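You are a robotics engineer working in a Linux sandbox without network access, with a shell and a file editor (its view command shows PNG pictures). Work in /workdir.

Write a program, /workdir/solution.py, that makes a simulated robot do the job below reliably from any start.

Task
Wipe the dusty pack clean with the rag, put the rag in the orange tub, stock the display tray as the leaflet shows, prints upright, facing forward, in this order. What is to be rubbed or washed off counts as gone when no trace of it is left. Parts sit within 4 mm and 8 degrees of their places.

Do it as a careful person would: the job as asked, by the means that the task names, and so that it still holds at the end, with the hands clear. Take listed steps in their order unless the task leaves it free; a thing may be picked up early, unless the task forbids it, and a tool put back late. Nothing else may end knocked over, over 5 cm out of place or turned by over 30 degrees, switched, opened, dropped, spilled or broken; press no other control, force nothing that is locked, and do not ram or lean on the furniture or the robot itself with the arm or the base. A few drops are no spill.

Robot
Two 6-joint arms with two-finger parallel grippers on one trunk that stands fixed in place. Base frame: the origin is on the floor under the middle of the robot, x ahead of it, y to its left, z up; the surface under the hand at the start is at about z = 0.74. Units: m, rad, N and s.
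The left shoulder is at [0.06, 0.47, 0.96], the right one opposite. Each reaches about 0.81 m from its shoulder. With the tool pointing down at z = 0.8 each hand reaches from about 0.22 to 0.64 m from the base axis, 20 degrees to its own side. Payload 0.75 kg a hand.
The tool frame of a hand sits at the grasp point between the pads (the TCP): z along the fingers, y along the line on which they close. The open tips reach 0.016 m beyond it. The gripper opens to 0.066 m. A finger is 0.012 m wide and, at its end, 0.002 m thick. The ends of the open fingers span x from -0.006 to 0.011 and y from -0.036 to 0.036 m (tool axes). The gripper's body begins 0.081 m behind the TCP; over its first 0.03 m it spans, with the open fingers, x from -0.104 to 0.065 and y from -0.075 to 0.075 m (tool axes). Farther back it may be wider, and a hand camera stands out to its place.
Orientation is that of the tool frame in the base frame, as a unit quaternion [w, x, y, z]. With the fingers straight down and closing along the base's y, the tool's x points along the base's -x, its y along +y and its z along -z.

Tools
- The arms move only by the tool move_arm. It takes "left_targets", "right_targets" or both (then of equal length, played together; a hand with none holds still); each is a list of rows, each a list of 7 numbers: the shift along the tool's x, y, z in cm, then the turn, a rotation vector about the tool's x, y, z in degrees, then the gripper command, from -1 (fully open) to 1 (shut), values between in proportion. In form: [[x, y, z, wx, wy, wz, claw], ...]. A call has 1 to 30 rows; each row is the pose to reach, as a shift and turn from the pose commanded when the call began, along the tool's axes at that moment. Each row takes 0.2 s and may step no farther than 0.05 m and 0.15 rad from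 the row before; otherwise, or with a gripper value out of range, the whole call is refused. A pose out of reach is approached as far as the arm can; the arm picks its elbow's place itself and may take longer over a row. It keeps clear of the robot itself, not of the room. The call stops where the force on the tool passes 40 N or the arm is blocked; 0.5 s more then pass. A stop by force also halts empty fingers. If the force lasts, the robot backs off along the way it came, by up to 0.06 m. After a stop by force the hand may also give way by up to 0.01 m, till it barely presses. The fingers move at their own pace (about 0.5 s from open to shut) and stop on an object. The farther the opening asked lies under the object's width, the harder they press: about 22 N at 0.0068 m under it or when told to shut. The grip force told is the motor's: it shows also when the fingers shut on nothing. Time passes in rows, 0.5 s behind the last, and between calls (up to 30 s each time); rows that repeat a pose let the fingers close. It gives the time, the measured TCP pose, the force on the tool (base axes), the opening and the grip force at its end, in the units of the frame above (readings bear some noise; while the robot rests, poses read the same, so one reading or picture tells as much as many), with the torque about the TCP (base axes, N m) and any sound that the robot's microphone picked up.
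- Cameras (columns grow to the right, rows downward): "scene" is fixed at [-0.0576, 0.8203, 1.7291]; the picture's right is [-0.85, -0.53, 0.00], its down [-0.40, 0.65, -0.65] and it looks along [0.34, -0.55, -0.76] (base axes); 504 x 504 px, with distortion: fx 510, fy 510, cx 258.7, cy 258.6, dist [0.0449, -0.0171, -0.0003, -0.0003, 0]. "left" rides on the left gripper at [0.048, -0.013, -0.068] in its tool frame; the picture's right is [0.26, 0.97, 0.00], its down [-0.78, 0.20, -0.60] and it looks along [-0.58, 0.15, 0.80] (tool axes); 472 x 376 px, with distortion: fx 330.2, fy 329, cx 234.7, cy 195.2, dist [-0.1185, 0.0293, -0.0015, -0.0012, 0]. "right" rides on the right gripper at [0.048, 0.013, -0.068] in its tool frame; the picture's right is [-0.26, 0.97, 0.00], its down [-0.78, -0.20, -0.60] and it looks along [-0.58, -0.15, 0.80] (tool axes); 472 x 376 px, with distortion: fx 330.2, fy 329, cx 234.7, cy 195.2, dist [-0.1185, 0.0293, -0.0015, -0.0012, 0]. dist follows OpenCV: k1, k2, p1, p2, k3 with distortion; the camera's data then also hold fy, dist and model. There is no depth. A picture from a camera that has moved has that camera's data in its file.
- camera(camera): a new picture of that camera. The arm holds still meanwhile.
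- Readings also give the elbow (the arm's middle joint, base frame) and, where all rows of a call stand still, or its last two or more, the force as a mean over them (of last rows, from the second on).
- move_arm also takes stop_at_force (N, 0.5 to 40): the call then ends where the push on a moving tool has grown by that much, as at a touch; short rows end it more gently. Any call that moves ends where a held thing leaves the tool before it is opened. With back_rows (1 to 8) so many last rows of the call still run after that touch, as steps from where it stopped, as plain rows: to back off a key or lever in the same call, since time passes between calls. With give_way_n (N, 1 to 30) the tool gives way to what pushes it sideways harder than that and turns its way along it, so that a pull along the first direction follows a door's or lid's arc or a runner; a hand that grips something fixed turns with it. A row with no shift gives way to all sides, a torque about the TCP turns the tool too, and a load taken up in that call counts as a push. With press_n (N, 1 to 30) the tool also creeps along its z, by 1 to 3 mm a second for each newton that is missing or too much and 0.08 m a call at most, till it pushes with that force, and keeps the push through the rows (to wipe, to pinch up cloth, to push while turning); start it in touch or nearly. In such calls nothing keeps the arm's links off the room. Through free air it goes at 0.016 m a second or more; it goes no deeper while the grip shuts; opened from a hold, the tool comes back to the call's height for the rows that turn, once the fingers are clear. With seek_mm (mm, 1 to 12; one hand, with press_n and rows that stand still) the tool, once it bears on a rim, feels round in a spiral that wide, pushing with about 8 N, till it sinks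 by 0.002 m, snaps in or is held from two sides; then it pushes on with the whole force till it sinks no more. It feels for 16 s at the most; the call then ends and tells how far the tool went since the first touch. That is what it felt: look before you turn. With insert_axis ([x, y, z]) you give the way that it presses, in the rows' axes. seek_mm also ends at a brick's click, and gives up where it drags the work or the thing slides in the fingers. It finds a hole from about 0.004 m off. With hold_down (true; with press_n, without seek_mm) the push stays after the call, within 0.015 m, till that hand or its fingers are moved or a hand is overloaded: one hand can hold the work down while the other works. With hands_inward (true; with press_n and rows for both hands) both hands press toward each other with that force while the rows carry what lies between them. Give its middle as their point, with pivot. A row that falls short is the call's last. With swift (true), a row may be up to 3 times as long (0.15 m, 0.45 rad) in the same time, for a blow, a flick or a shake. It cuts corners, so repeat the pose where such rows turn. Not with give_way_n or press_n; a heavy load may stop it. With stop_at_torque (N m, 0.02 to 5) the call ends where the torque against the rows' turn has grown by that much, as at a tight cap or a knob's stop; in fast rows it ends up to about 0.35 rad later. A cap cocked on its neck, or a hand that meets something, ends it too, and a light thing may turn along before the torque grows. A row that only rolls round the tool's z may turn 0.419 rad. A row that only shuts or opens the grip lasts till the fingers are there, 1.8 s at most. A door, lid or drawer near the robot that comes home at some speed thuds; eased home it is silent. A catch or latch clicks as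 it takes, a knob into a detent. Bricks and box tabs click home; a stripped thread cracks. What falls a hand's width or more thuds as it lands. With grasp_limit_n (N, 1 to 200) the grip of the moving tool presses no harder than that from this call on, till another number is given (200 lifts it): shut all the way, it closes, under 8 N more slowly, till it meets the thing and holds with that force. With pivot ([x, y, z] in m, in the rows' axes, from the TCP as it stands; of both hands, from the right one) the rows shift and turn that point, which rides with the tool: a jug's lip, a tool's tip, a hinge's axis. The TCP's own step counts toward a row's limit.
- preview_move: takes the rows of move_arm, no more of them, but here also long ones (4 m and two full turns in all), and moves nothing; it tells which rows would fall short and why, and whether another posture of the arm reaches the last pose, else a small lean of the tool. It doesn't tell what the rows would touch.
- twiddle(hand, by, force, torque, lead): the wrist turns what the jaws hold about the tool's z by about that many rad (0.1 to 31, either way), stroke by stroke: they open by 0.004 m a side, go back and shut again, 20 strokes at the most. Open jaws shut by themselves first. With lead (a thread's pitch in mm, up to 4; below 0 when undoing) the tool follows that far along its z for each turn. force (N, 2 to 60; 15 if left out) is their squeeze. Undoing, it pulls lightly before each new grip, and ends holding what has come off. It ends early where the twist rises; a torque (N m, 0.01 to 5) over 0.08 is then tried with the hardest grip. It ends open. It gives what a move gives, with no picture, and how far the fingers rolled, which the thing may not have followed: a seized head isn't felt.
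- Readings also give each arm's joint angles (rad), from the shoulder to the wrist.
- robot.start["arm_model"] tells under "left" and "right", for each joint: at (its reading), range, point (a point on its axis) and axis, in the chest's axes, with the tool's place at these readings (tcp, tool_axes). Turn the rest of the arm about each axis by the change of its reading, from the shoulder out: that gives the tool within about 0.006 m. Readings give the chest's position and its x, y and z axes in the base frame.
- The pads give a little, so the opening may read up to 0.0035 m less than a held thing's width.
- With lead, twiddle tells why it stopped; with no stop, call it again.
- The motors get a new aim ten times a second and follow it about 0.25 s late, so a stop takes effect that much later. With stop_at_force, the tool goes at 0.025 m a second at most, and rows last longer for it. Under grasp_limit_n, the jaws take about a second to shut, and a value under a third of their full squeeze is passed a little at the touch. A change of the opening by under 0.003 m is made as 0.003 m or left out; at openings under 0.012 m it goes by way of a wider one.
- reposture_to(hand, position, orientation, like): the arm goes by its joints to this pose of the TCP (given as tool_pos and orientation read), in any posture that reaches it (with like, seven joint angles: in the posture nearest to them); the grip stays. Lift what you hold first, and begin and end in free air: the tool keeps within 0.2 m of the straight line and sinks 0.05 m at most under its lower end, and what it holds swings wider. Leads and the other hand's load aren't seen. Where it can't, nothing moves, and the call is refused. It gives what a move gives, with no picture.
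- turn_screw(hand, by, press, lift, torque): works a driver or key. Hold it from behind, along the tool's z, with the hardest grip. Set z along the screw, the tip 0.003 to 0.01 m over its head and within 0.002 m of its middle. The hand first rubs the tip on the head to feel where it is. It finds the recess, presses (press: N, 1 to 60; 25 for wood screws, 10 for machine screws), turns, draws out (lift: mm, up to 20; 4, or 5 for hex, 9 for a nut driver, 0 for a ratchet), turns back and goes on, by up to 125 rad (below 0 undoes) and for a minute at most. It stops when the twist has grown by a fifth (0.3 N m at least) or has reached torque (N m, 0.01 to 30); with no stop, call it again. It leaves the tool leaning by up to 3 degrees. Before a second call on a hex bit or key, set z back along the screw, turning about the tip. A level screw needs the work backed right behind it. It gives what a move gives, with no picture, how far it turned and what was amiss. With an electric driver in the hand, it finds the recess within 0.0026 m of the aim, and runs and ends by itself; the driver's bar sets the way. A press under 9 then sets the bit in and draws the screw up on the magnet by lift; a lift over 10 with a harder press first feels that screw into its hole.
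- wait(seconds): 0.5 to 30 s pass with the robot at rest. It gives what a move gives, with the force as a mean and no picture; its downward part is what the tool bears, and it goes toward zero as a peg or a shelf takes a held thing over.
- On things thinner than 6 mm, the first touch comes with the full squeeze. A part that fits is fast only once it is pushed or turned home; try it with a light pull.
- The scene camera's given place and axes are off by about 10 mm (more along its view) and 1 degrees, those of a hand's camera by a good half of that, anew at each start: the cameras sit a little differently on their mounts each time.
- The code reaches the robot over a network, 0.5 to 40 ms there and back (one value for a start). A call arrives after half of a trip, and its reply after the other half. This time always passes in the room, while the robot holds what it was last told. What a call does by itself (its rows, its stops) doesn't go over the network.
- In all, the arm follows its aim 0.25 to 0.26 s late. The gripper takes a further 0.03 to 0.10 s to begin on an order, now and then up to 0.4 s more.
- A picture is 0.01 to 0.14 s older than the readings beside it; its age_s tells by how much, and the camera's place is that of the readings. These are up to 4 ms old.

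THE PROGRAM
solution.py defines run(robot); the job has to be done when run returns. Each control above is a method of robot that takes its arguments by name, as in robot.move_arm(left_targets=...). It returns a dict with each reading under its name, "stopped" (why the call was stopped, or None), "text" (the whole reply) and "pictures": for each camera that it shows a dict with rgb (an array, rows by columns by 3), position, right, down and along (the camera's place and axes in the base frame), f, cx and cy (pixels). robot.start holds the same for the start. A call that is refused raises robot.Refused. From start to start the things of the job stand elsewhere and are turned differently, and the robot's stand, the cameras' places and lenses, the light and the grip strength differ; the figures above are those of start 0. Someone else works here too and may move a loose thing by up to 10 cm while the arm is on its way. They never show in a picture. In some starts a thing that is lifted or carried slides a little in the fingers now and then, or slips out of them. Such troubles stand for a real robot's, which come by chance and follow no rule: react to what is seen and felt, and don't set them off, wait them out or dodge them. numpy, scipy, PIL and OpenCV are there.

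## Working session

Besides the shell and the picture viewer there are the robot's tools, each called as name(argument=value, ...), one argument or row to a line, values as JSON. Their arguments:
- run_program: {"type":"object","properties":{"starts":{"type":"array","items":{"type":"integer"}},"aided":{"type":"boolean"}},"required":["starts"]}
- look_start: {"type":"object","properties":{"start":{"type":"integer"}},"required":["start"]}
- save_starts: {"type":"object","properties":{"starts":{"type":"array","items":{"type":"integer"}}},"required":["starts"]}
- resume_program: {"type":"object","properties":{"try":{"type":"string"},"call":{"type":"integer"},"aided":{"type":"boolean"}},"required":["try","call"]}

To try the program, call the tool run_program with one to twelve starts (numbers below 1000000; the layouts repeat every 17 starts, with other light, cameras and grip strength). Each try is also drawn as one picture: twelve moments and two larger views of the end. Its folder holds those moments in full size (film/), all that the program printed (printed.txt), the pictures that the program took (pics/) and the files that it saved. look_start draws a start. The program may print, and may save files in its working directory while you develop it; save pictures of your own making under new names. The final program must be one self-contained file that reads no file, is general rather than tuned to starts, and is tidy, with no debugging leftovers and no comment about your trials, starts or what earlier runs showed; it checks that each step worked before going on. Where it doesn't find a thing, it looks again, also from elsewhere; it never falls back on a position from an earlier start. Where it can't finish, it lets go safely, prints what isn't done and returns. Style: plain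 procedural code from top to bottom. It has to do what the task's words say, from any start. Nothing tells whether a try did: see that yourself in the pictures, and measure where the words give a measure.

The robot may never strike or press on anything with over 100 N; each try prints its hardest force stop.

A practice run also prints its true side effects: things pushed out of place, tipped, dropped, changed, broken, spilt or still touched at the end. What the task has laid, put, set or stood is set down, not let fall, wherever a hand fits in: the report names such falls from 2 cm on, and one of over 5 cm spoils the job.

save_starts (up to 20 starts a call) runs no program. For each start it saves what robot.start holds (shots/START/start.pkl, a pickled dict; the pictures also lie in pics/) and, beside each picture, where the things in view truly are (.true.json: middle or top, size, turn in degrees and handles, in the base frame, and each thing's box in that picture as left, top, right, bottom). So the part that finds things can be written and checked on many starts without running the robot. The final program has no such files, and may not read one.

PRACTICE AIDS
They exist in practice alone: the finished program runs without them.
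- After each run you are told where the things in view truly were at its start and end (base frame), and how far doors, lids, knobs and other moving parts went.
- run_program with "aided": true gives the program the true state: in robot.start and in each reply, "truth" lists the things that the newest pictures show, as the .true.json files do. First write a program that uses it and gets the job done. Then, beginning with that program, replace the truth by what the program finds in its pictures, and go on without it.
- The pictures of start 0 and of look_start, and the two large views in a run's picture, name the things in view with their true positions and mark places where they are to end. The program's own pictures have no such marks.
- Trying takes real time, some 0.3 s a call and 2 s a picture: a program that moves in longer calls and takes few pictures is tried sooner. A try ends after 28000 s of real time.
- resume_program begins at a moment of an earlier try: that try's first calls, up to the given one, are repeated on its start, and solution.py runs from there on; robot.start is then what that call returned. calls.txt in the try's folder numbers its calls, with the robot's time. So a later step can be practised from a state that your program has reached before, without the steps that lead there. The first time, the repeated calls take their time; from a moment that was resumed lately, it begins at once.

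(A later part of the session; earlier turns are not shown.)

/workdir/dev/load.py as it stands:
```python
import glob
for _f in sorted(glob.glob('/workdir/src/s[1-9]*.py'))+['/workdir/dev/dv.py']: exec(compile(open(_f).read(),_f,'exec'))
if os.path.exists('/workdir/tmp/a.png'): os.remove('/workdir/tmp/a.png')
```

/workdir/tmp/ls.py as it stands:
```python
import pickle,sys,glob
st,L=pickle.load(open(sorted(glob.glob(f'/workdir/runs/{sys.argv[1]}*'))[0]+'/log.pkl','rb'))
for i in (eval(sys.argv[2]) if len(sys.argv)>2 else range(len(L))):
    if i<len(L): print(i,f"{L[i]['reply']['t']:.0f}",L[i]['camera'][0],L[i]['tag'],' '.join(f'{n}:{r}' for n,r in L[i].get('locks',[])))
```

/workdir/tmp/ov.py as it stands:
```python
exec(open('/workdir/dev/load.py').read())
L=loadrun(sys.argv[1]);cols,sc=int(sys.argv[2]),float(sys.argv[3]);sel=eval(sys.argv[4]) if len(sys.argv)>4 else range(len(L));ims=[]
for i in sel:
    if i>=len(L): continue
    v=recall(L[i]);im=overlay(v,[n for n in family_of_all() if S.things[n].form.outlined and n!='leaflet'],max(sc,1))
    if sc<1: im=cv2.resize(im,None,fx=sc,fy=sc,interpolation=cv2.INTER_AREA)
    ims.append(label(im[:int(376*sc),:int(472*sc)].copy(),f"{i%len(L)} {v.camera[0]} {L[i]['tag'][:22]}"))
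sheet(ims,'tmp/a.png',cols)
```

run_program(
  starts=[2,3,4,22,24,26,11,15,16,10,12,13],
  aided=true,
)

```text
start 2: the program ran to its end; ended at 919 s after 505 calls; force stops 0; side effects: ct ticket sweet is still touched; picture: runs/021_start2/film.png
truly, at the start (base frame, m): rag middle [0.282, 0.162, 0.752], its own corners [[0.368, 0.216, 0.747], [0.309, 0.159, 0.743], [0.225, 0.072, 0.743], [0.238, 0.219, 0.743]], 50% lying open; dusty pack middle [0.456, 0.17, 0.804], turned -91.0 degrees; tub top [0.306, 0.318, 0.744], turned -86.0 degrees; display tray middle [0.444, -0.036, 0.767], turned -98.0 degrees; purple rack middle [0.551, -0.495, 0.767], turned -155.0 degrees; new sweet cracker pack middle [0.494, 0.27, 0.804], turned -91.0 degrees; new sweet cracker pack middle [0.53, 0.27, 0.804], turned -91.0 degrees; new sweet cracker pack middle [0.564, 0.169, 0.804], turned -91.0 degrees; purple price ticket middle [0.259, -0.274, 0.785], turned -86.0 degrees; blue rack middle [0.485, -0.248, 0.767], turned -87.0 degrees; new salted cracker pack middle [0.458, 0.27, 0.804], turned -91.0 degrees; new salted cracker pack middle [0.492, 0.17, 0.804], turned -91.0 degrees; new salted cracker pack middle [0.528, 0.17, 0.804], turned -91.0 degrees; new salted cracker pack middle [0.566, 0.269, 0.804], turned -91.0 degrees; blue price ticket middle [0.265, -0.353, 0.785], turned -86.0 degrees; red sign middle [0.275, -0.463, 0.83], turned -86.0 degrees
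truly, at the end (base frame, m): rag middle [0.282, 0.162, 0.752], its own corners [[0.368, 0.216, 0.747], [0.309, 0.159, 0.743], [0.225, 0.072, 0.743], [0.238, 0.219, 0.743]], 50% lying open; dusty pack middle [0.515, 0.006, 0.807], turned -99.0 degrees; tub top [0.306, 0.318, 0.744], turned -86.0 degrees; display tray middle [0.444, -0.036, 0.767], turned -99.0 degrees; purple rack middle [0.453, 0.015, 0.77], turned -99.0 degrees; new sweet cracker pack middle [0.479, 0.01, 0.807], turned -99.0 degrees; new sweet cracker pack middle [0.444, 0.016, 0.807], turned -99.0 degrees; new sweet cracker pack middle [0.409, 0.024, 0.807], turned -99.0 degrees; purple price ticket middle [0.337, 0.032, 0.855], turned -100.0 degrees; blue rack middle [0.437, -0.089, 0.77], turned -99.0 degrees; new salted cracker pack middle [0.392, -0.083, 0.807], turned -99.0 degrees; new salted cracker pack middle [0.499, -0.099, 0.807], turned -99.0 degrees; new salted cracker pack middle [0.528, 0.17, 0.804], turned -91.0 degrees; new salted cracker pack middle [0.428, -0.088, 0.807], turned -99.0 degrees; blue price ticket middle [0.265, -0.353, 0.785], turned -84.0 degrees; red sign middle [0.554, -0.053, 0.85], turned -98.0 degrees
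n85 stock_pack('pack 6', 'blue', 2): Dropped left
n117 plug_card('purple ticket',): Trouble the purple ticket does not go in
n121 plug_card('purple ticket',): Trouble the purple ticket does not go in
n125 plug_card('purple ticket',): Trouble the purple ticket does not go in
n125 CRASH RuntimeError('plug_card') ['attempt']
pa2.1 ra0.9 pa2.3 pa2.1 pa2.7(-2+0+2/-0/73) ti? ra2.0 pa3.3(+3+0+2/-0/73) pa2.6(+2+1+2/-0/73) pa? pa2.8(+2+1+2/-0/73) ti? si1.3

start 3: the program ran to its end; ended at 1032 s after 551 calls; force stops 0; side effects: ct ticket sweet is still touched; picture: runs/021_start3/film.png
truly, at the start (base frame, m): rag middle [0.282, 0.062, 0.752], its own corners [[0.368, 0.116, 0.747], [0.309, 0.059, 0.743], [0.225, -0.028, 0.743], [0.238, 0.119, 0.743]], 50% lying open; dusty pack middle [0.474, 0.066, 0.804], turned -89.0 degrees; tub top [0.321, 0.222, 0.744], turned -91.0 degrees; display tray middle [0.428, -0.122, 0.767], turned -90.0 degrees; purple rack middle [0.589, -0.563, 0.767], turned 102.0 degrees; new sweet cracker pack middle [0.508, 0.167, 0.804], turned -89.0 degrees; new sweet cracker pack middle [0.544, 0.168, 0.804], turned -89.0 degrees; new sweet cracker pack middle [0.582, 0.068, 0.804], turned -89.0 degrees; purple price ticket middle [0.247, -0.337, 0.785], turned -80.0 degrees; blue rack middle [0.463, -0.368, 0.767], turned 134.0 degrees; new salted cracker pack middle [0.472, 0.166, 0.804], turned -89.0 degrees; new salted cracker pack middle [0.51, 0.067, 0.804], turned -89.0 degrees; new salted cracker pack middle [0.546, 0.068, 0.804], turned -89.0 degrees; new salted cracker pack middle [0.58, 0.168, 0.804], turned -89.0 degrees; blue price ticket middle [0.26, -0.416, 0.785], turned -80.0 degrees; red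 sign middle [0.281, -0.524, 0.83], turned -80.0 degrees
truly, at the end (base frame, m): rag middle [0.282, 0.062, 0.752], its own corners [[0.368, 0.116, 0.747], [0.309, 0.059, 0.743], [0.225, -0.028, 0.743], [0.238, 0.119, 0.743]], 50% lying open; dusty pack middle [0.493, -0.071, 0.807], turned -90.0 degrees; tub top [0.321, 0.222, 0.744], turned -91.0 degrees; display tray middle [0.428, -0.122, 0.767], turned -90.0 degrees; purple rack middle [0.43, -0.07, 0.77], turned -90.0 degrees; new sweet cracker pack middle [0.457, -0.071, 0.807], turned -90.0 degrees; new sweet cracker pack middle [0.421, -0.069, 0.807], turned -90.0 degrees; new sweet cracker pack middle [0.385, -0.07, 0.807], turned -90.0 degrees; purple price ticket middle [0.311, -0.069, 0.848], turned -91.0 degrees; blue rack middle [0.428, -0.174, 0.77], turned -90.0 degrees; new salted cracker pack middle [0.383, -0.173, 0.807], turned -90.0 degrees; new salted cracker pack middle [0.491, -0.173, 0.807], turned -90.0 degrees; new salted cracker pack middle [0.455, -0.173, 0.807], turned -90.0 degrees; new salted cracker pack middle [0.419, -0.172, 0.805], turned -90.0 degrees; blue price ticket middle [0.257, -0.415, 0.785], turned -80.0 degrees; red sign middle [0.54, -0.122, 0.85], turned -90.0 degrees
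n110 plug_card('sign',): Trouble the sign does not go in
n122 plug_card('purple ticket',): Trouble the purple ticket does not go in
n126 plug_card('purple ticket',): Trouble the purple ticket does not go in
n130 plug_card('purple ticket',): Trouble the purple ticket does not go in
n130 CRASH RuntimeError('plug_card') ['attempt']
pa2.6(+1+1+2/0/73) ra2.0 pa2.6(+1+1+2/0/73) pa2.6(-1+1+2/0/73) pa2.4 ti? ra0.0 pa2.3 pa2.3 pa2.3 pa2.1 ti? si0.8

start 4: the program ran to its end; ended at 1029 s after 530 calls; force stops 0; side effects: ct ticket sweet is still touched; picture: runs/021_start4/film.png
truly, at the start (base frame, m): rag middle [0.332, 0.112, 0.752], its own corners [[0.418, 0.166, 0.747], [0.359, 0.109, 0.743], [0.275, 0.022, 0.743], [0.288, 0.169, 0.743]], 50% lying open; dusty pack middle [0.505, 0.11, 0.804], turned -96.0 degrees; tub top [0.359, 0.285, 0.744], turned -87.0 degrees; display tray middle [0.467, -0.101, 0.767], turned -90.0 degrees; purple rack middle [0.534, -0.556, 0.767], turned -108.0 degrees; new sweet cracker pack middle [0.551, 0.206, 0.804], turned -96.0 degrees; new sweet cracker pack middle [0.587, 0.202, 0.804], turned -96.0 degrees; new sweet cracker pack middle [0.613, 0.099, 0.804], turned -96.0 degrees; purple price ticket middle [0.349, -0.274, 0.785], turned -106.0 degrees; blue rack middle [0.566, -0.33, 0.767], turned -178.0 degrees; new salted cracker pack middle [0.515, 0.21, 0.804], turned -96.0 degrees; new salted cracker pack middle [0.541, 0.106, 0.804], turned -96.0 degrees; new salted cracker pack middle [0.577, 0.103, 0.804], turned -96.0 degrees; new salted cracker pack middle [0.623, 0.199, 0.804], turned -96.0 degrees; blue price ticket middle [0.327, -0.351, 0.785], turned -106.0 degrees; red sign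 middle [0.3, -0.457, 0.83], turned -106.0 degrees
truly, at the end (base frame, m): rag middle [0.332, 0.112, 0.752], its own corners [[0.418, 0.166, 0.747], [0.359, 0.109, 0.743], [0.275, 0.022, 0.743], [0.288, 0.169, 0.743]], 50% lying open; dusty pack middle [0.531, -0.049, 0.807], turned -90.0 degrees; tub top [0.355, 0.285, 0.744], turned -89.0 degrees; display tray middle [0.467, -0.1, 0.767], turned -90.0 degrees; purple rack middle [0.468, -0.048, 0.77], turned -90.0 degrees; new sweet cracker pack middle [0.495, -0.047, 0.807], turned -90.0 degrees; new sweet cracker pack middle [0.459, -0.047, 0.807], turned -90.0 degrees; new sweet cracker pack middle [0.423, -0.047, 0.807], turned -90.0 degrees; purple price ticket middle [0.35, -0.046, 0.85], turned -92.0 degrees; blue rack middle [0.467, -0.153, 0.77], turned -91.0 degrees; new salted cracker pack middle [0.422, -0.152, 0.807], turned -91.0 degrees; new salted cracker pack middle [0.53, -0.153, 0.807], turned -91.0 degrees; new salted cracker pack middle [0.494, -0.153, 0.807], turned -91.0 degrees; new salted cracker pack middle [0.458, -0.154, 0.807], turned -91.0 degrees; blue price ticket middle [0.329, -0.352, 0.785], turned -105.0 degrees; red sign middle [0.579, -0.101, 0.85], turned -91.0 degrees
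n124 plug_card('purple ticket',): Trouble the purple ticket does not go in
n128 plug_card('purple ticket',): Trouble the purple ticket does not go in
n132 plug_card('purple ticket',): Trouble the purple ticket does not go in
n132 CRASH RuntimeError('plug_card') ['attempt']
pa2.3 ra1.0 pa2.3 pa2.3 pa2.3 ti? ra1.0 pa2.1 pa2.3 pa2.3 pa2.9(+2-1+2/-1/73) ti? si1.3

start 22: the program ran to its end; ended at 1128 s after 568 calls; force stops 0; side effects: none; picture: runs/021_start22/film.png
truly, at the start (base frame, m): rag middle [0.382, 0.212, 0.752], its own corners [[0.468, 0.266, 0.747], [0.409, 0.209, 0.743], [0.325, 0.122, 0.743], [0.338, 0.269, 0.743]], 50% lying open; dusty pack middle [0.551, 0.223, 0.804], turned -90.0 degrees; tub top [0.402, 0.399, 0.744], turned -99.0 degrees; display tray middle [0.517, 0.011, 0.767], turned -82.0 degrees; purple rack middle [0.593, -0.416, 0.767], turned 168.0 degrees; new sweet cracker pack middle [0.588, 0.322, 0.804], turned -90.0 degrees; new sweet cracker pack middle [0.624, 0.322, 0.804], turned -90.0 degrees; new sweet cracker pack middle [0.659, 0.222, 0.804], turned -90.0 degrees; blue rack middle [0.604, -0.222, 0.767], turned -98.0 degrees; new salted cracker pack middle [0.552, 0.323, 0.804], turned -90.0 degrees; new salted cracker pack middle [0.587, 0.222, 0.804], turned -90.0 degrees; new salted cracker pack middle [0.623, 0.222, 0.804], turned -90.0 degrees; new salted cracker pack middle [0.66, 0.322, 0.804], turned -90.0 degrees; blue price ticket middle [0.371, -0.305, 0.785], turned -78.0 degrees; red sign middle [0.397, -0.412, 0.83], turned -78.0 degrees; orange tub middle [0.402, 0.399, 0.76], turned -99.0 degrees
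truly, at the end (base frame, m): rag middle [0.382, 0.212, 0.752], its own corners [[0.468, 0.266, 0.747], [0.409, 0.209, 0.743], [0.325, 0.122, 0.743], [0.338, 0.269, 0.743]], 50% lying open; dusty pack middle [0.571, 0.058, 0.807], turned -86.0 degrees; tub top [0.402, 0.399, 0.744], turned -99.0 degrees; display tray middle [0.511, 0.002, 0.767], turned -86.0 degrees; purple rack middle [0.509, 0.054, 0.77], turned -86.0 degrees; new sweet cracker pack middle [0.535, 0.056, 0.807], turned -86.0 degrees; new sweet cracker pack middle [0.5, 0.054, 0.807], turned -86.0 degrees; new sweet cracker pack middle [0.464, 0.052, 0.807], turned -86.0 degrees; purple price ticket middle [0.395, 0.045, 0.805], turned -86.0 degrees; blue rack middle [0.517, -0.049, 0.77], turned -86.0 degrees; new salted cracker pack middle [0.472, -0.051, 0.807], turned -86.0 degrees; new salted cracker pack middle [0.579, -0.044, 0.807], turned -86.0 degrees; new salted cracker pack middle [0.543, -0.046, 0.807], turned -86.0 degrees; new salted cracker pack middle [0.508, -0.05, 0.806], turned -86.0 degrees; blue price ticket middle [0.373, -0.306, 0.785], turned -77.0 degrees; red sign middle [0.625, 0.011, 0.85], turned -86.0 degrees
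n97 stock_pack('pack 3', 'blue', 1): Moved carton
n132 plug_card('purple ticket',): Trouble the purple ticket does not go in
n133 plug_card('purple ticket',): Moved tray
n143 CRASH Trouble('the tray is nowhere to be seen') ['attempt', 'recover', 'find']
pa2.0 ra1.6 pa2.0 pa2.3 pa2.5(-1+1+2/-0/73) ti1.3 ra2.5(-1+2+0/-0/0) pa3.3(-2+2+2/-0/73) pa2.6(-1+1+2/-0/73) pa2.9(-2+1+2/-0/73) pa2.1 ti? si2.4

start 24: the program ran to its end; ended at 883 s after 434 calls; force stops 0; side effects: none; picture: runs/021_start24/film.png
truly, at the start (base frame, m): rag middle [0.382, 0.112, 0.752], its own corners [[0.468, 0.166, 0.747], [0.409, 0.109, 0.743], [0.325, 0.022, 0.743], [0.338, 0.169, 0.743]], 50% lying open; dusty pack middle [0.562, 0.153, 0.804], turned -96.0 degrees; display tray middle [0.47, -0.111, 0.767], turned -90.0 degrees; purple rack middle [0.628, -0.508, 0.767], turned -103.0 degrees; new sweet cracker pack middle [0.608, 0.249, 0.804], turned -96.0 degrees; new sweet cracker pack middle [0.644, 0.245, 0.804], turned -96.0 degrees; new sweet cracker pack middle [0.669, 0.142, 0.804], turned -96.0 degrees; purple price ticket middle [0.397, -0.286, 0.785], turned -90.0 degrees; blue rack middle [0.553, -0.356, 0.767], turned -100.0 degrees; new salted cracker pack middle [0.572, 0.253, 0.804], turned -96.0 degrees; new salted cracker pack middle [0.598, 0.149, 0.804], turned -96.0 degrees; new salted cracker pack middle [0.634, 0.146, 0.804], turned -96.0 degrees; new salted cracker pack middle [0.68, 0.242, 0.804], turned -96.0 degrees; blue price ticket middle [0.397, -0.366, 0.785], turned -90.0 degrees; red sign middle [0.399, -0.476, 0.83], turned -90.0 degrees; ticket block middle [0.397, -0.386, 0.757], turned -90.0 degrees
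truly, at the end (base frame, m): rag middle [0.382, 0.112, 0.752], its own corners [[0.468, 0.166, 0.747], [0.409, 0.109, 0.743], [0.325, 0.022, 0.743], [0.338, 0.169, 0.743]], 50% lying open; dusty pack middle [0.535, -0.058, 0.807], turned -89.0 degrees; tub top [0.409, 0.274, 0.744], turned -90.0 degrees; display tray middle [0.471, -0.111, 0.767], turned -90.0 degrees; purple rack middle [0.472, -0.058, 0.77], turned -89.0 degrees; new sweet cracker pack middle [0.499, -0.057, 0.807], turned -89.0 degrees; new sweet cracker pack middle [0.463, -0.058, 0.807], turned -89.0 degrees; purple price ticket middle [0.397, -0.286, 0.785], turned -90.0 degrees; blue rack middle [0.471, -0.163, 0.77], turned -90.0 degrees; new salted cracker pack middle [0.554, 0.218, 0.804], turned -50.0 degrees; new salted cracker pack middle [0.533, -0.163, 0.807], turned -90.0 degrees; new salted cracker pack middle [0.497, -0.163, 0.807], turned -90.0 degrees; new salted cracker pack middle [0.461, -0.163, 0.807], turned -90.0 degrees; blue price ticket middle [0.397, -0.366, 0.785], turned -90.0 degrees; red sign middle [0.399, -0.476, 0.83], turned -90.0 degrees; orange tub middle [0.409, 0.274, 0.76], turned -90.0 degrees
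n103 stock_pack('pack 0', 'blue', 0): Moved carton
n105 stock_pack('pack 0', 'blue', 0): Moved carton
n107 stock_pack('pack 0', 'blue', 0): Moved carton
n108 CRASH RuntimeError('stock_pack') ['attempt']
pa2.3 ra1.4 pa2.9(-2+0+2/1/73) pa2.3 pa2.9(-2+0+2/1/73) ti? ra0.0 pa? pa2.6(+0-2+2/0/73) pa2.6(+0-2+2/0/73) pa2.6(+0-2+2/0/73) ti? si?

start 26: the program ran to its end; ended at 48 s after 30 calls; force stops 0; side effects: none; picture: runs/021_start26/film.png
truly, at the start (base frame, m): rag middle [0.282, 0.062, 0.752], its own corners [[0.368, 0.116, 0.747], [0.309, 0.059, 0.743], [0.225, -0.028, 0.743], [0.238, 0.119, 0.743]], 50% lying open; dusty pack middle [0.469, 0.073, 0.804], turned -90.0 degrees; tub top [0.295, 0.272, 0.744], turned -95.0 degrees; display tray middle [0.359, -0.154, 0.767], turned -179.0 degrees; purple rack middle [0.476, -0.597, 0.767], turned 52.0 degrees; new sweet cracker pack middle [0.505, 0.173, 0.804], turned -90.0 degrees; new sweet cracker pack middle [0.541, 0.173, 0.804], turned -90.0 degrees; new sweet cracker pack middle [0.577, 0.072, 0.804], turned -90.0 degrees; purple price ticket middle [0.25, -0.342, 0.785], turned -84.0 degrees; blue rack middle [0.467, -0.422, 0.767], turned 84.0 degrees; new salted cracker pack middle [0.469, 0.173, 0.804], turned -90.0 degrees; new salted cracker pack middle [0.505, 0.073, 0.804], turned -90.0 degrees; new salted cracker pack middle [0.541, 0.073, 0.804], turned -90.0 degrees; new salted cracker pack middle [0.577, 0.172, 0.804], turned -90.0 degrees; blue price ticket middle [0.259, -0.421, 0.785], turned -84.0 degrees; red sign middle [0.272, -0.531, 0.83], turned -84.0 degrees
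truly, at the end (base frame, m): rag middle [0.282, 0.062, 0.752], its own corners [[0.368, 0.116, 0.747], [0.309, 0.059, 0.743], [0.225, -0.028, 0.743], [0.238, 0.119, 0.743]], 50% lying open; dusty pack middle [0.469, 0.073, 0.804], turned -90.0 degrees; tub top [0.295, 0.272, 0.744], turned -95.0 degrees; display tray middle [0.359, -0.154, 0.767], turned -179.0 degrees; purple rack middle [0.476, -0.597, 0.767], turned 52.0 degrees; new sweet cracker pack middle [0.505, 0.173, 0.804], turned -90.0 degrees; new sweet cracker pack middle [0.541, 0.173, 0.804], turned -90.0 degrees; new sweet cracker pack middle [0.577, 0.072, 0.804], turned -90.0 degrees; purple price ticket middle [0.25, -0.342, 0.785], turned -84.0 degrees; blue rack middle [0.467, -0.422, 0.767], turned 84.0 degrees; new salted cracker pack middle [0.469, 0.173, 0.804], turned -90.0 degrees; new salted cracker pack middle [0.505, 0.073, 0.804], turned -90.0 degrees; new salted cracker pack middle [0.541, 0.073, 0.804], turned -90.0 degrees; new salted cracker pack middle [0.577, 0.172, 0.804], turned -90.0 degrees; blue price ticket middle [0.259, -0.421, 0.785], turned -84.0 degrees; red sign middle [0.272, -0.531, 0.83], turned -84.0 degrees
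n14 CRASH Trouble('the block is nowhere to be seen') ['survey', 'find']
pa? ra? pa? pa? pa? ti? ra? pa? pa? pa? pa? ti? si?

start 11: the program ran to its end; ended at 696 s after 357 calls; force stops 0; side effects: none; picture: runs/021_start11/film.png
truly, at the start (base frame, m): rag middle [0.382, 0.212, 0.752], its own corners [[0.468, 0.266, 0.747], [0.409, 0.209, 0.743], [0.325, 0.122, 0.743], [0.338, 0.269, 0.743]], 50% lying open; dusty pack middle [0.565, 0.222, 0.804], turned -85.0 degrees; tub top [0.414, 0.431, 0.744], turned -93.0 degrees; display tray middle [0.56, -0.012, 0.767], turned -90.0 degrees; purple rack middle [0.637, -0.413, 0.767], turned -27.0 degrees; new sweet cracker pack middle [0.593, 0.325, 0.804], turned -85.0 degrees; new sweet cracker pack middle [0.629, 0.327, 0.804], turned -85.0 degrees; new sweet cracker pack middle [0.673, 0.231, 0.804], turned -85.0 degrees; purple price ticket middle [0.38, -0.226, 0.785], turned -80.0 degrees; blue rack middle [0.659, -0.233, 0.767], turned -102.0 degrees; new salted cracker pack middle [0.557, 0.322, 0.804], turned -85.0 degrees; new salted cracker pack middle [0.601, 0.225, 0.804], turned -85.0 degrees; new salted cracker pack middle [0.637, 0.228, 0.804], turned -85.0 degrees; new salted cracker pack middle [0.665, 0.33, 0.804], turned -85.0 degrees; blue price ticket middle [0.394, -0.304, 0.785], turned -80.0 degrees; orange tub middle [0.414, 0.431, 0.76], turned -93.0 degrees
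truly, at the end (base frame, m): rag middle [0.382, 0.212, 0.752], its own corners [[0.468, 0.266, 0.747], [0.409, 0.209, 0.743], [0.325, 0.122, 0.743], [0.338, 0.269, 0.743]], 50% lying open; dusty pack middle [0.597, 0.013, 0.807], turned -122.0 degrees; tub top [0.414, 0.431, 0.744], turned -93.0 degrees; display tray middle [0.516, 0.002, 0.767], turned -122.0 degrees; purple rack middle [0.544, 0.047, 0.77], turned -122.0 degrees; new sweet cracker pack middle [0.567, 0.034, 0.807], turned -122.0 degrees; new sweet cracker pack middle [0.595, 0.313, 0.804], turned -57.0 degrees; new sweet cracker pack middle [0.68, 0.247, 0.804], turned -57.0 degrees; purple price ticket middle [0.38, -0.226, 0.785], turned -80.0 degrees; blue rack middle [0.489, -0.042, 0.77], turned -122.0 degrees; new salted cracker pack middle [0.536, 0.272, 0.804], turned -57.0 degrees; new salted cracker pack middle [0.619, 0.208, 0.804], turned -57.0 degrees; new salted cracker pack middle [0.649, 0.227, 0.804], turned -57.0 degrees; new salted cracker pack middle [0.626, 0.331, 0.804], turned -57.0 degrees; blue price ticket middle [0.394, -0.304, 0.785], turned -80.0 degrees; red sign middle [0.415, -0.412, 0.83], turned -80.0 degrees
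n30 set_rack('purple',): Dropped right
n49 set_rack('blue',): Dropped right
n82 stock_pack('pack 2', 'purple', 1): Dropped left
n89 stock_pack('pack 7', 'purple', 0): Moved carton
n97 stock_pack('pack 7', 'purple', 0): Moved carton
n101 stock_pack('pack 7', 'purple', 0): Moved carton
n102 CRASH RuntimeError('stock_pack') ['attempt']
pa2.1 ra1.0 pa3.2(-2-1+2/0/73) pa? pa? ti? ra0.6 pa? pa? pa? pa? ti? si?

start 15: the program ran to its end; ended at 140 s after 80 calls; force stops 0; side effects: none; picture: runs/021_start15/film.png
truly, at the start (base frame, m): rag middle [0.382, 0.062, 0.752], its own corners [[0.468, 0.116, 0.747], [0.409, 0.059, 0.743], [0.325, -0.028, 0.743], [0.338, 0.119, 0.743]], 50% lying open; dusty pack middle [0.559, 0.105, 0.804], turned -91.0 degrees; tub top [0.407, 0.267, 0.744], turned -86.0 degrees; display tray middle [0.56, -0.18, 0.767], turned -91.0 degrees; purple rack middle [0.68, -0.495, 0.767], turned 95.0 degrees; new sweet cracker pack middle [0.596, 0.204, 0.804], turned -91.0 degrees; new sweet cracker pack middle [0.632, 0.204, 0.804], turned -91.0 degrees; new sweet cracker pack middle [0.667, 0.104, 0.804], turned -91.0 degrees; purple price ticket middle [0.357, -0.372, 0.785], turned -70.0 degrees; blue rack middle [0.572, -0.37, 0.767], turned -90.0 degrees; new salted cracker pack middle [0.56, 0.205, 0.804], turned -91.0 degrees; new salted cracker pack middle [0.595, 0.104, 0.804], turned -91.0 degrees; new salted cracker pack middle [0.631, 0.104, 0.804], turned -91.0 degrees; new salted cracker pack middle [0.668, 0.204, 0.804], turned -91.0 degrees; blue price ticket middle [0.384, -0.447, 0.785], turned -70.0 degrees; red sign middle [0.423, -0.55, 0.83], turned -70.0 degrees
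truly, at the end (base frame, m): rag middle [0.382, 0.062, 0.752], its own corners [[0.468, 0.116, 0.747], [0.409, 0.059, 0.743], [0.325, -0.028, 0.743], [0.338, 0.119, 0.743]], 50% lying open; dusty pack middle [0.559, 0.105, 0.804], turned -91.0 degrees; tub top [0.407, 0.267, 0.744], turned -86.0 degrees; display tray middle [0.56, -0.18, 0.767], turned -91.0 degrees; purple rack middle [0.68, -0.495, 0.767], turned 95.0 degrees; new sweet cracker pack middle [0.596, 0.204, 0.804], turned -91.0 degrees; new sweet cracker pack middle [0.632, 0.204, 0.804], turned -91.0 degrees; new sweet cracker pack middle [0.667, 0.104, 0.804], turned -91.0 degrees; purple price ticket middle [0.357, -0.372, 0.785], turned -70.0 degrees; blue rack middle [0.572, -0.37, 0.767], turned -90.0 degrees; new salted cracker pack middle [0.56, 0.205, 0.804], turned -91.0 degrees; new salted cracker pack middle [0.595, 0.104, 0.804], turned -91.0 degrees; new salted cracker pack middle [0.631, 0.104, 0.804], turned -91.0 degrees; new salted cracker pack middle [0.668, 0.204, 0.804], turned -91.0 degrees; blue price ticket middle [0.384, -0.447, 0.785], turned -70.0 degrees; red sign middle [0.423, -0.55, 0.83], turned -70.0 degrees
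n28 draw_tray_near(): Moved tray
n31 draw_tray_near(): Moved tray
n34 draw_tray_near(): Moved tray
n35 CRASH RuntimeError('draw_tray_near') ['attempt']
pa? ra? pa? pa? pa? ti? ra? pa? pa? pa? pa? ti? si?

start 16: the program ran to its end; ended at 1145 s after 604 calls; force stops 0; side effects: none; picture: runs/021_start16/film.png
truly, at the start (base frame, m): rag middle [0.382, 0.212, 0.752], its own corners [[0.468, 0.266, 0.747], [0.409, 0.209, 0.743], [0.325, 0.122, 0.743], [0.338, 0.269, 0.743]], 50% lying open; dusty pack middle [0.571, 0.188, 0.804], turned -86.0 degrees; tub top [0.398, 0.392, 0.744], turned -86.0 degrees; display tray middle [0.522, 0.0, 0.767], turned -90.0 degrees; purple rack middle [0.698, -0.391, 0.767], turned 166.0 degrees; new sweet cracker pack middle [0.6, 0.29, 0.804], turned -86.0 degrees; new sweet cracker pack middle [0.636, 0.292, 0.804], turned -86.0 degrees; new sweet cracker pack middle [0.679, 0.195, 0.804], turned -86.0 degrees; purple price ticket middle [0.394, -0.197, 0.785], turned -100.0 degrees; blue rack middle [0.597, -0.204, 0.767], turned -76.0 degrees; new salted cracker pack middle [0.564, 0.287, 0.804], turned -86.0 degrees; new salted cracker pack middle [0.607, 0.19, 0.804], turned -86.0 degrees; new salted cracker pack middle [0.643, 0.193, 0.804], turned -86.0 degrees; new salted cracker pack middle [0.672, 0.295, 0.804], turned -86.0 degrees; blue price ticket middle [0.38, -0.276, 0.785], turned -100.0 degrees; red sign middle [0.362, -0.384, 0.83], turned -100.0 degrees
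truly, at the end (base frame, m): dusty pack middle [0.586, 0.046, 0.807], turned -92.0 degrees; tub top [0.398, 0.392, 0.744], turned -86.0 degrees; display tray middle [0.521, -0.005, 0.767], turned -93.0 degrees; purple rack middle [0.523, 0.047, 0.77], turned -92.0 degrees; new sweet cracker pack middle [0.55, 0.047, 0.807], turned -92.0 degrees; new sweet cracker pack middle [0.514, 0.049, 0.807], turned -92.0 degrees; purple price ticket middle [0.394, -0.197, 0.785], turned -100.0 degrees; blue rack middle [0.52, -0.056, 0.77], turned -93.0 degrees; new salted cracker pack middle [0.474, -0.055, 0.807], turned -93.0 degrees; new salted cracker pack middle [0.582, -0.059, 0.807], turned -93.0 degrees; new salted cracker pack middle [0.641, 0.196, 0.815], turned -98.0 degrees; new salted cracker pack middle [0.511, -0.056, 0.807], turned -93.0 degrees; blue price ticket middle [0.38, -0.276, 0.785], turned -100.0 degrees; red sign middle [0.636, -0.011, 0.85], turned -93.0 degrees; orange tub middle [0.398, 0.392, 0.76], turned -86.0 degrees; ticket block middle [0.377, -0.296, 0.757], turned -100.0 degrees
n96 stock_pack('pack 6', 'blue', 2): Dropped left
n102 stock_pack('pack 3', 'blue', 1): Moved carton
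n112 stock_pack('pack 0', 'blue', 0): Moved carton
n130 plug_card('sign',): Trouble the sign does not go in
n134 plug_card('sign',): Trouble the sign does not go in
n149 put_back('tray',): Trouble the tray is nowhere to be seen
n149 put_back('tray',): Trouble the right hand has no way to hold the tray
n149 put_back('tray',): Trouble the right hand has no way to hold the tray
n149 CRASH RuntimeError('put_back') ['attempt']
pa3.4(-2-1+2/1/73) ra0.7 pa2.8(-1-1+2/1/73) pa2.9(-2-1+2/1/73) pa2.5(-1-1+2/1/73) ti? ra2.0 pa2.0 pa2.4 pa? pa2.3 ti? si2.9(-0+3+1/-0/3)

start 10: the program ran to its end; ended at 1002 s after 521 calls; force stops 0; side effects: ct ticket sweet is still touched; picture: runs/021_start10/film.png
truly, at the start (base frame, m): rag middle [0.282, 0.062, 0.752], its own corners [[0.368, 0.116, 0.747], [0.309, 0.059, 0.743], [0.225, -0.028, 0.743], [0.238, 0.119, 0.743]], 50% lying open; dusty pack middle [0.468, 0.065, 0.804], turned -83.0 degrees; display tray middle [0.462, -0.147, 0.767], turned -96.0 degrees; purple rack middle [0.595, -0.592, 0.767], turned 110.0 degrees; new sweet cracker pack middle [0.491, 0.169, 0.804], turned -83.0 degrees; new sweet cracker pack middle [0.527, 0.173, 0.804], turned -83.0 degrees; new sweet cracker pack middle [0.575, 0.078, 0.804], turned -83.0 degrees; purple price ticket middle [0.248, -0.37, 0.785], turned -80.0 degrees; blue rack middle [0.435, -0.399, 0.767], turned -91.0 degrees; new salted cracker pack middle [0.455, 0.164, 0.804], turned -83.0 degrees; new salted cracker pack middle [0.504, 0.069, 0.804], turned -83.0 degrees; new salted cracker pack middle [0.539, 0.074, 0.804], turned -83.0 degrees; new salted cracker pack middle [0.563, 0.178, 0.804], turned -83.0 degrees; blue price ticket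 middle [0.263, -0.449, 0.785], turned -80.0 degrees; red sign middle [0.285, -0.557, 0.83], turned -80.0 degrees; teal tray middle [0.402, 0.73, 0.757], turned -90.0 degrees
truly, at the end (base frame, m): rag middle [0.282, 0.062, 0.752], its own corners [[0.368, 0.116, 0.747], [0.309, 0.059, 0.743], [0.225, -0.028, 0.743], [0.238, 0.119, 0.743]], 50% lying open; dusty pack middle [0.53, -0.101, 0.807], turned -96.0 degrees; tub top [0.305, 0.241, 0.744], turned -86.0 degrees; display tray middle [0.462, -0.147, 0.767], turned -96.0 degrees; purple rack middle [0.468, -0.095, 0.77], turned -96.0 degrees; new sweet cracker pack middle [0.495, -0.097, 0.807], turned -96.0 degrees; new sweet cracker pack middle [0.459, -0.094, 0.807], turned -96.0 degrees; new sweet cracker pack middle [0.423, -0.09, 0.807], turned -96.0 degrees; purple price ticket middle [0.352, -0.081, 0.85], turned -97.0 degrees; blue rack middle [0.457, -0.199, 0.77], turned -96.0 degrees; new salted cracker pack middle [0.412, -0.193, 0.807], turned -96.0 degrees; new salted cracker pack middle [0.519, -0.205, 0.807], turned -96.0 degrees; new salted cracker pack middle [0.484, -0.201, 0.807], turned -96.0 degrees; new salted cracker pack middle [0.448, -0.197, 0.807], turned -96.0 degrees; blue price ticket middle [0.262, -0.448, 0.785], turned -80.0 degrees; red sign middle [0.573, -0.158, 0.85], turned -96.0 degrees
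n28 set_rack('purple',): Trouble the purple rack is not in the fingers
n121 plug_card('purple ticket',): Trouble the purple ticket does not go in
n125 plug_card('purple ticket',): Trouble the purple ticket does not go in
n129 plug_card('purple ticket',): Trouble the purple ticket does not go in
n129 CRASH RuntimeError('plug_card') ['attempt']
pa2.3 ra0.6 pa2.3 pa2.0 pa2.1 ti? ra0.5 pa2.3 pa2.2 pa2.1 pa2.2 ti? si1.2

start 12: the program ran to its end; ended at 999 s after 527 calls; force stops 0; side effects: ct ticket sweet is still touched; picture: runs/021_start12/film.png
truly, at the start (base frame, m): rag middle [0.282, 0.112, 0.752], its own corners [[0.368, 0.166, 0.747], [0.309, 0.109, 0.743], [0.225, 0.022, 0.743], [0.238, 0.169, 0.743]], 50% lying open; dusty pack middle [0.455, 0.156, 0.804], turned -93.0 degrees; tub top [0.303, 0.316, 0.744], turned -97.0 degrees; display tray middle [0.464, -0.086, 0.767], turned -86.0 degrees; purple rack middle [0.525, -0.451, 0.767], turned -15.0 degrees; new sweet cracker pack middle [0.497, 0.254, 0.804], turned -93.0 degrees; new sweet cracker pack middle [0.532, 0.252, 0.804], turned -93.0 degrees; new sweet cracker pack middle [0.563, 0.15, 0.804], turned -93.0 degrees; purple price ticket middle [0.294, -0.261, 0.785], turned -80.0 degrees; blue rack middle [0.471, -0.287, 0.767], turned -91.0 degrees; new salted cracker pack middle [0.461, 0.256, 0.804], turned -93.0 degrees; new salted cracker pack middle [0.491, 0.154, 0.804], turned -93.0 degrees; new salted cracker pack middle [0.527, 0.152, 0.804], turned -93.0 degrees; new salted cracker pack middle [0.568, 0.25, 0.804], turned -93.0 degrees; blue price ticket middle [0.309, -0.34, 0.785], turned -80.0 degrees; red sign middle [0.33, -0.448, 0.83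], turned -80.0 degrees
truly, at the end (base frame, m): rag middle [0.282, 0.112, 0.752], its own corners [[0.368, 0.166, 0.747], [0.309, 0.109, 0.743], [0.225, 0.022, 0.743], [0.238, 0.169, 0.743]], 50% lying open; dusty pack middle [0.518, -0.037, 0.807], turned -90.0 degrees; tub top [0.303, 0.316, 0.744], turned -97.0 degrees; display tray middle [0.455, -0.09, 0.767], turned -90.0 degrees; purple rack middle [0.455, -0.037, 0.77], turned -90.0 degrees; new sweet cracker pack middle [0.482, -0.037, 0.807], turned -90.0 degrees; new sweet cracker pack middle [0.446, -0.038, 0.807], turned -90.0 degrees; new sweet cracker pack middle [0.41, -0.036, 0.807], turned -90.0 degrees; purple price ticket middle [0.34, -0.035, 0.85], turned -92.0 degrees; blue rack middle [0.455, -0.142, 0.77], turned -90.0 degrees; new salted cracker pack middle [0.409, -0.141, 0.807], turned -90.0 degrees; new salted cracker pack middle [0.517, -0.141, 0.807], turned -90.0 degrees; new salted cracker pack middle [0.481, -0.142, 0.807], turned -90.0 degrees; new salted cracker pack middle [0.445, -0.141, 0.807], turned -90.0 degrees; blue price ticket middle [0.309, -0.34, 0.785], turned -79.0 degrees; red sign middle [0.567, -0.091, 0.85], turned -90.0 degrees
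n41 set_rack('blue',): Trouble the blue rack is not in the fingers
n122 plug_card('purple ticket',): Trouble the purple ticket does not go in
n126 plug_card('purple ticket',): Trouble the purple ticket does not go in
n130 plug_card('purple ticket',): Trouble the purple ticket does not go in
n130 CRASH RuntimeError('plug_card') ['attempt']
pa2.3 ra1.0 pa2.3 pa2.1 pa2.9(-2-1+2/0/73) ti? ra0.0 pa2.7(-1-2+2/0/73) pa2.7(-1-2+2/0/73) pa2.6(-0-2+2/0/73) pa2.7(-1-2+2/0/73) ti? si1.3

start 13: the program ran to its end; ended at 1097 s after 566 calls; force stops 0; side effects: ct ticket sweet is still touched; picture: runs/021_start13/film.png
truly, at the start (base frame, m): rag middle [0.332, 0.112, 0.752], its own corners [[0.418, 0.166, 0.747], [0.359, 0.109, 0.743], [0.275, 0.022, 0.743], [0.288, 0.169, 0.743]], 50% lying open; dusty pack middle [0.514, 0.148, 0.804], turned -93.0 degrees; display tray middle [0.439, -0.092, 0.767], turned -90.0 degrees; purple rack middle [0.606, -0.473, 0.767], turned 118.0 degrees; new sweet cracker pack middle [0.555, 0.246, 0.804], turned -93.0 degrees; new sweet cracker pack middle [0.591, 0.244, 0.804], turned -93.0 degrees; new sweet cracker pack middle [0.621, 0.142, 0.804], turned -93.0 degrees; purple price ticket middle [0.337, -0.298, 0.785], turned -76.0 degrees; blue rack middle [0.55, -0.295, 0.767], turned -95.0 degrees; new salted cracker pack middle [0.519, 0.248, 0.804], turned -93.0 degrees; new salted cracker pack middle [0.549, 0.146, 0.804], turned -93.0 degrees; new salted cracker pack middle [0.585, 0.144, 0.804], turned -93.0 degrees; new salted cracker pack middle [0.627, 0.242, 0.804], turned -93.0 degrees; blue price ticket middle [0.357, -0.376, 0.785], turned -76.0 degrees; red sign middle [0.387, -0.482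, 0.83], turned -76.0 degrees; teal tray middle [0.452, 0.78, 0.757], turned -90.0 degrees
truly, at the end (base frame, m): rag middle [0.332, 0.112, 0.752], its own corners [[0.418, 0.166, 0.747], [0.359, 0.109, 0.743], [0.275, 0.022, 0.743], [0.288, 0.169, 0.743]], 50% lying open; dusty pack middle [0.503, -0.039, 0.807], turned -89.0 degrees; tub top [0.35, 0.269, 0.744], turned -89.0 degrees; display tray middle [0.439, -0.09, 0.767], turned -90.0 degrees; purple rack middle [0.44, -0.038, 0.77], turned -89.0 degrees; new sweet cracker pack middle [0.467, -0.039, 0.806], turned -89.0 degrees; new sweet cracker pack middle [0.431, -0.039, 0.807], turned -89.0 degrees; new sweet cracker pack middle [0.395, -0.038, 0.807], turned -89.0 degrees; purple price ticket middle [0.323, -0.037, 0.85], turned -91.0 degrees; blue rack middle [0.439, -0.143, 0.77], turned -90.0 degrees; new salted cracker pack middle [0.394, -0.142, 0.807], turned -90.0 degrees; new salted cracker pack middle [0.502, -0.143, 0.807], turned -90.0 degrees; new salted cracker pack middle [0.466, -0.142, 0.807], turned -90.0 degrees; new salted cracker pack middle [0.43, -0.143, 0.807], turned -90.0 degrees; blue price ticket middle [0.356, -0.376, 0.785], turned -75.0 degrees; red sign middle [0.552, -0.09, 0.85], turned -90.0 degrees
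n40 set_rack('blue',): Dropped right
n132 plug_card('purple ticket',): Trouble the purple ticket does not go in
n136 plug_card('purple ticket',): Trouble the purple ticket does not go in
n140 plug_card('purple ticket',): Trouble the purple ticket does not go in
n140 CRASH RuntimeError('plug_card') ['attempt']
pa2.3 ra1.0 pa1.5 pa2.3 pa2.0 ti? ra1.0 pa2.1 pa2.3 pa2.1 pa2.3 ti? si1.0
```

```bash
cd /workdir
for s in 2 3 4; do echo == $s; grep -E "at mouth|card down|rests (sign|.*ticket)" runs/021_start$s/notes.txt | cut -c1-150; done; grep -h -B2 -A1 "dropped" runs/021_start*/notes.txt | cut -c1-150
```

```text
== 2
[807s r814 n108 c431] at mouth [ 1.6 -1.1 23.1 -0.2 -0.2  0.1] | op 65.6 2.0
[809s r817 n109 c433] card down [ 0.7  0.1  8.5  0.3 -0.2 -0.7] [0.9, 1.0, 1.4] | op 65.6 2.0
[810s r821 n110 c435] card down [ 0.6  0.6 -0.   0.7  0.  -0.2] [-0.1, -0.6, 2.7] | op 65.6 2.0
[813s r826 n111 c438] rests sign [(162, np.float64(0.9629629629629629))] [ 0.4  0.4 -0.1  0.6 -0.6  0.6] | op 65.6 24.8
[854s r871 n116 c461] at mouth [-0.4  0.3 22.9  0.1  0.   0.2] | op 65.6 2.0
[855s r874 n117 c463] card down [0.3 4.6 8.7 1.5 0.4 0.2] [0.7, -0.2, 1.7] | op 65.6 2.0
[881s r906 n120 c481] at mouth [ 0.1 -0.1 23.8  0.  -0.  -0.1] | op 65.6 2.0
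[883s r908 n121 c483] card down [-1.   1.9 17.1  0.3  0.9 -0.1] [-0.1, -1.5, 12.5] | op 65.6 2.0
[908s r936 n124 c499] at mouth [-0.2  0.3 23.1  0.1  0.2 -0.1] | op 65.6 2.0
[909s r939 n125 c501] card down [-0.4  2.  17.   0.6  0.8 -0.1] [-1.4, -3.3, 9.6] | op 65.6 2.0
== 3
[884s r920 n109 c452] at mouth [ 0.8  1.5 24.4  0.2  0.  -0.4] | op 66.1 2.0
[885s r923 n110 c454] card down [-1.1  2.7 20.4  0.   0.5 -0.3] [-0.6, -1.5, 9.6] | op 66.1 2.0
[909s r951 n113 c472] at mouth [ 0.7 -3.4 22.1 -0.5 -0.1  0.2] | op 66.1 2.0
[911s r953 n114 c474] card down [-0.2 -0.4 11.   0.2  0.2  0.4] [0.8, 0.7, 0.5] | op 66.1 2.0
[912s r956 n115 c476] card down [ 0.2  1.2 -0.2  0.6 -0.  -0.1] [0.9, 0.3, 2.3] | op 66.1 2.0
[915s r960 n116 c479] rests sign [(164, np.float64(0.975609756097561))] [-0.1  0.4 -0.3 -0.1 -0.4 -0.6] | op 66.1 24.9
[958s r1004 n121 c503] at mouth [ 0.4  0.4 22.8 -0.  -0.1  0.1] | op 66.1 2.0
[960s r1007 n122 c505] card down [-2.1  3.8 17.9  1.   0.6 -0.2] [-1.9, -3.6, 15.2] | op 66.1 2.0
[989s r1043 n125 c524] at mouth [-1.9  0.1 23.5  0.1  0.1  0.2] | op 66.1 2.0
[990s r1046 n126 c526] card down [-3.2  1.8 17.5  0.3  0.4  0.5] [-0.5, -2.3, 15.2] | op 66.1 2.0
[1020s r1085 n129 c545] at mouth [ 0.8  0.3 22.7 -0.1 -0.2 -0. ] | op 66.1 2.0
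[1021s r1088 n130 c547] card down [ 0.4  2.4 17.3 -0.2  0.1 -0.1] [-1.4, -3.5, 16.7] | op 66.1 2.0
== 4
[918s r935 n115 c461] at mouth [ 0.8  0.  20.3  0.1  0.1  0. ] | op 65.4 1.9
[919s r938 n116 c463] card down [ 0.2 -0.2  8.3 -0.4  0.1 -0.2] [-0.3, -0.1, 0.8] | op 65.4 1.9
[921s r941 n117 c465] card down [ 0.   1.9 -0.3  0.2  0.1 -0.3] [0.7, -1.3, 6.9] | op 65.4 1.9
[924s r947 n118 c468] rests sign [(163, np.float64(0.9693251533742331))] [-0.3  0.6 -0.4  0.1 -0.2 -0.4] | op 65.4 25.1
[962s r981 n123 c487] at mouth [ 0.5  0.1 22.9 -0.   0.3 -0.5] | op 65.4 1.9
[963s r984 n124 c489] card down [-2.6  4.1 17.4  1.   0.5 -0.1] [0.2, -1.7, 13.8] | op 65.4 1.9
[989s r1018 n127 c505] at mouth [ 0.1 -0.3 22.5 -0.3  0.1  0.1] | op 65.4 1.9
[990s r1021 n128 c507] card down [-1.2  2.3 17.1 -0.2  0.6  0. ] [-1.2, -3.2, 15.4] | op 65.4 1.9
[1017s r1055 n131 c524] at mouth [-0.1  0.4 24.2  0.1 -0.  -0. ] | op 65.4 1.9
[1019s r1058 n132 c526] card down [-1.8  1.7 17.1  0.4  0.4 -0.1] [-0.3, -3.4, 14.1] | op 65.4 1.9
[113s r114 n27 c65] slid [-0.8 -4.3  0.   0.   0.   0.8] | op 66.0 66.0
[131s r130 n30 c80] !! set_rack('purple',): Dropped right | op 66.0 15.5
[131s r130 n30 c80] dropped purple rack [ 560.5 -441.4  813.8   -0.1   -0.2  -27.3] [] | op 66.0 15.5
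[196s r186 n45 c125] rack down [-0.9  0.2 -0.3  0.4  0.3 -0.1] | op 66.0 53.6
[200s r189 n47 c129] rests purple rack [(84, np.float64(1.0)), (124, np.float64(0.9758064516129032))] [-1.7 -1.6  0.   0.   0.  -0.1] | op 66.0 64.5
[224s r205 n49 c141] !! set_rack('blue',): Dropped right | op 66.0 0.0
[224s r205 n49 c141] dropped blue rack [ 665.3 -243.2  817.9    0.3   -0.1 -101.9] [] | op 66.0 0.0
[296s r261 n64 c182] rack down [-0.6  1.  -0.5  0.4  0.1 -0. ] | op 66.0 53.0
--
[498s r462 n82 c279] pack gripped 20.0 [ -28.    -2.9   42.7 -157.9    6.6  -49.8] | op 20.0 65.7
[501s r465 n82 c281] !! stock_pack('pack 2', 'purple', 1): Dropped left | op 0.0 65.7
[501s r465 n82 c281] dropped pack 2 [645.7 319.5 853.  -11.8  11.2 -85.3] [] | op 0.0 65.7
[553s r506 n89 c303] !! stock_pack('pack 7', 'purple', 0): Moved carton | op 66.0 65.7
--
[136s r140 n37 c86] rests purple rack [(86, np.float64(1.0)), (74, np.float64(0.9864864864864865))] [-0.2 -1.3  0.   0.  -0.   0.7] | op 65.9 64.5
[162s r161 n40 c100] !! set_rack('blue',): Dropped right | op 65.9 0.0
[162s r161 n40 c100] dropped blue rack [ 525.4 -279.1  866.8   -0.1   -0.7  -93.5] [] | op 65.9 0.0
[227s r212 n55 c142] rack down [ 0.8 -0.4 -0.3  0.1 -0.  -0.1] | op 65.9 50.2
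--
[688s r688 n96 c364] pack gripped 17.4 [-29.8  -0.   40.8 166.3   0.   68.9] | op 17.4 65.7
[693s r692 n96 c366] !! stock_pack('pack 6', 'blue', 2): Dropped left | op 0.0 65.7
[693s r692 n96 c366] dropped pack 6 [658.2 218.2 894.7  -4.5   3.3 -61.8] [] | op 0.0 65.7
[750s r736 n102 c388] !! stock_pack('pack 3', 'blue', 1): Moved carton | op 27.3 65.7
--
[574s r573 n85 c314] pack gripped 17.7 [-28.   -0.   43.1 171.7   0.   54.1] | op 17.7 66.0
[577s r576 n85 c316] !! stock_pack('pack 6', 'blue', 2): Dropped left | op 0.0 66.0
[577s r576 n85 c316] dropped pack 6 [535.  170.2 856.7 -11.3  11.9 -90.8] [] | op 0.0 66.0
[628s r616 n91 c340] pack gripped 18.7 [-22.3  -2.1  47.    3.2 144.7  10.1] | op 18.7 66.0
```

```bash
cd /workdir && python tmp/ls.py 021_start3 "range(115,124)"; python tmp/ov.py 021_start3 3 1.1 "range(116,122)"
```

```text
115 915 l rests<plug_card tray:476
116 927 r look<check block:118 tray:476 tub:0 carton:0
117 931 r plug_card<attempt block:59
118 949 l face<inspect purple ticket:60 tray:440
119 949 r plug_card<attempt tray:76
120 956 l face<inspect purple ticket:64 tray:327
121 960 l watch_tray<plug_card purple ticket:63 tray:0
122 977 l face<inspect purple ticket:62 tray:455
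123 977 r plug_card<attempt tray:0
```

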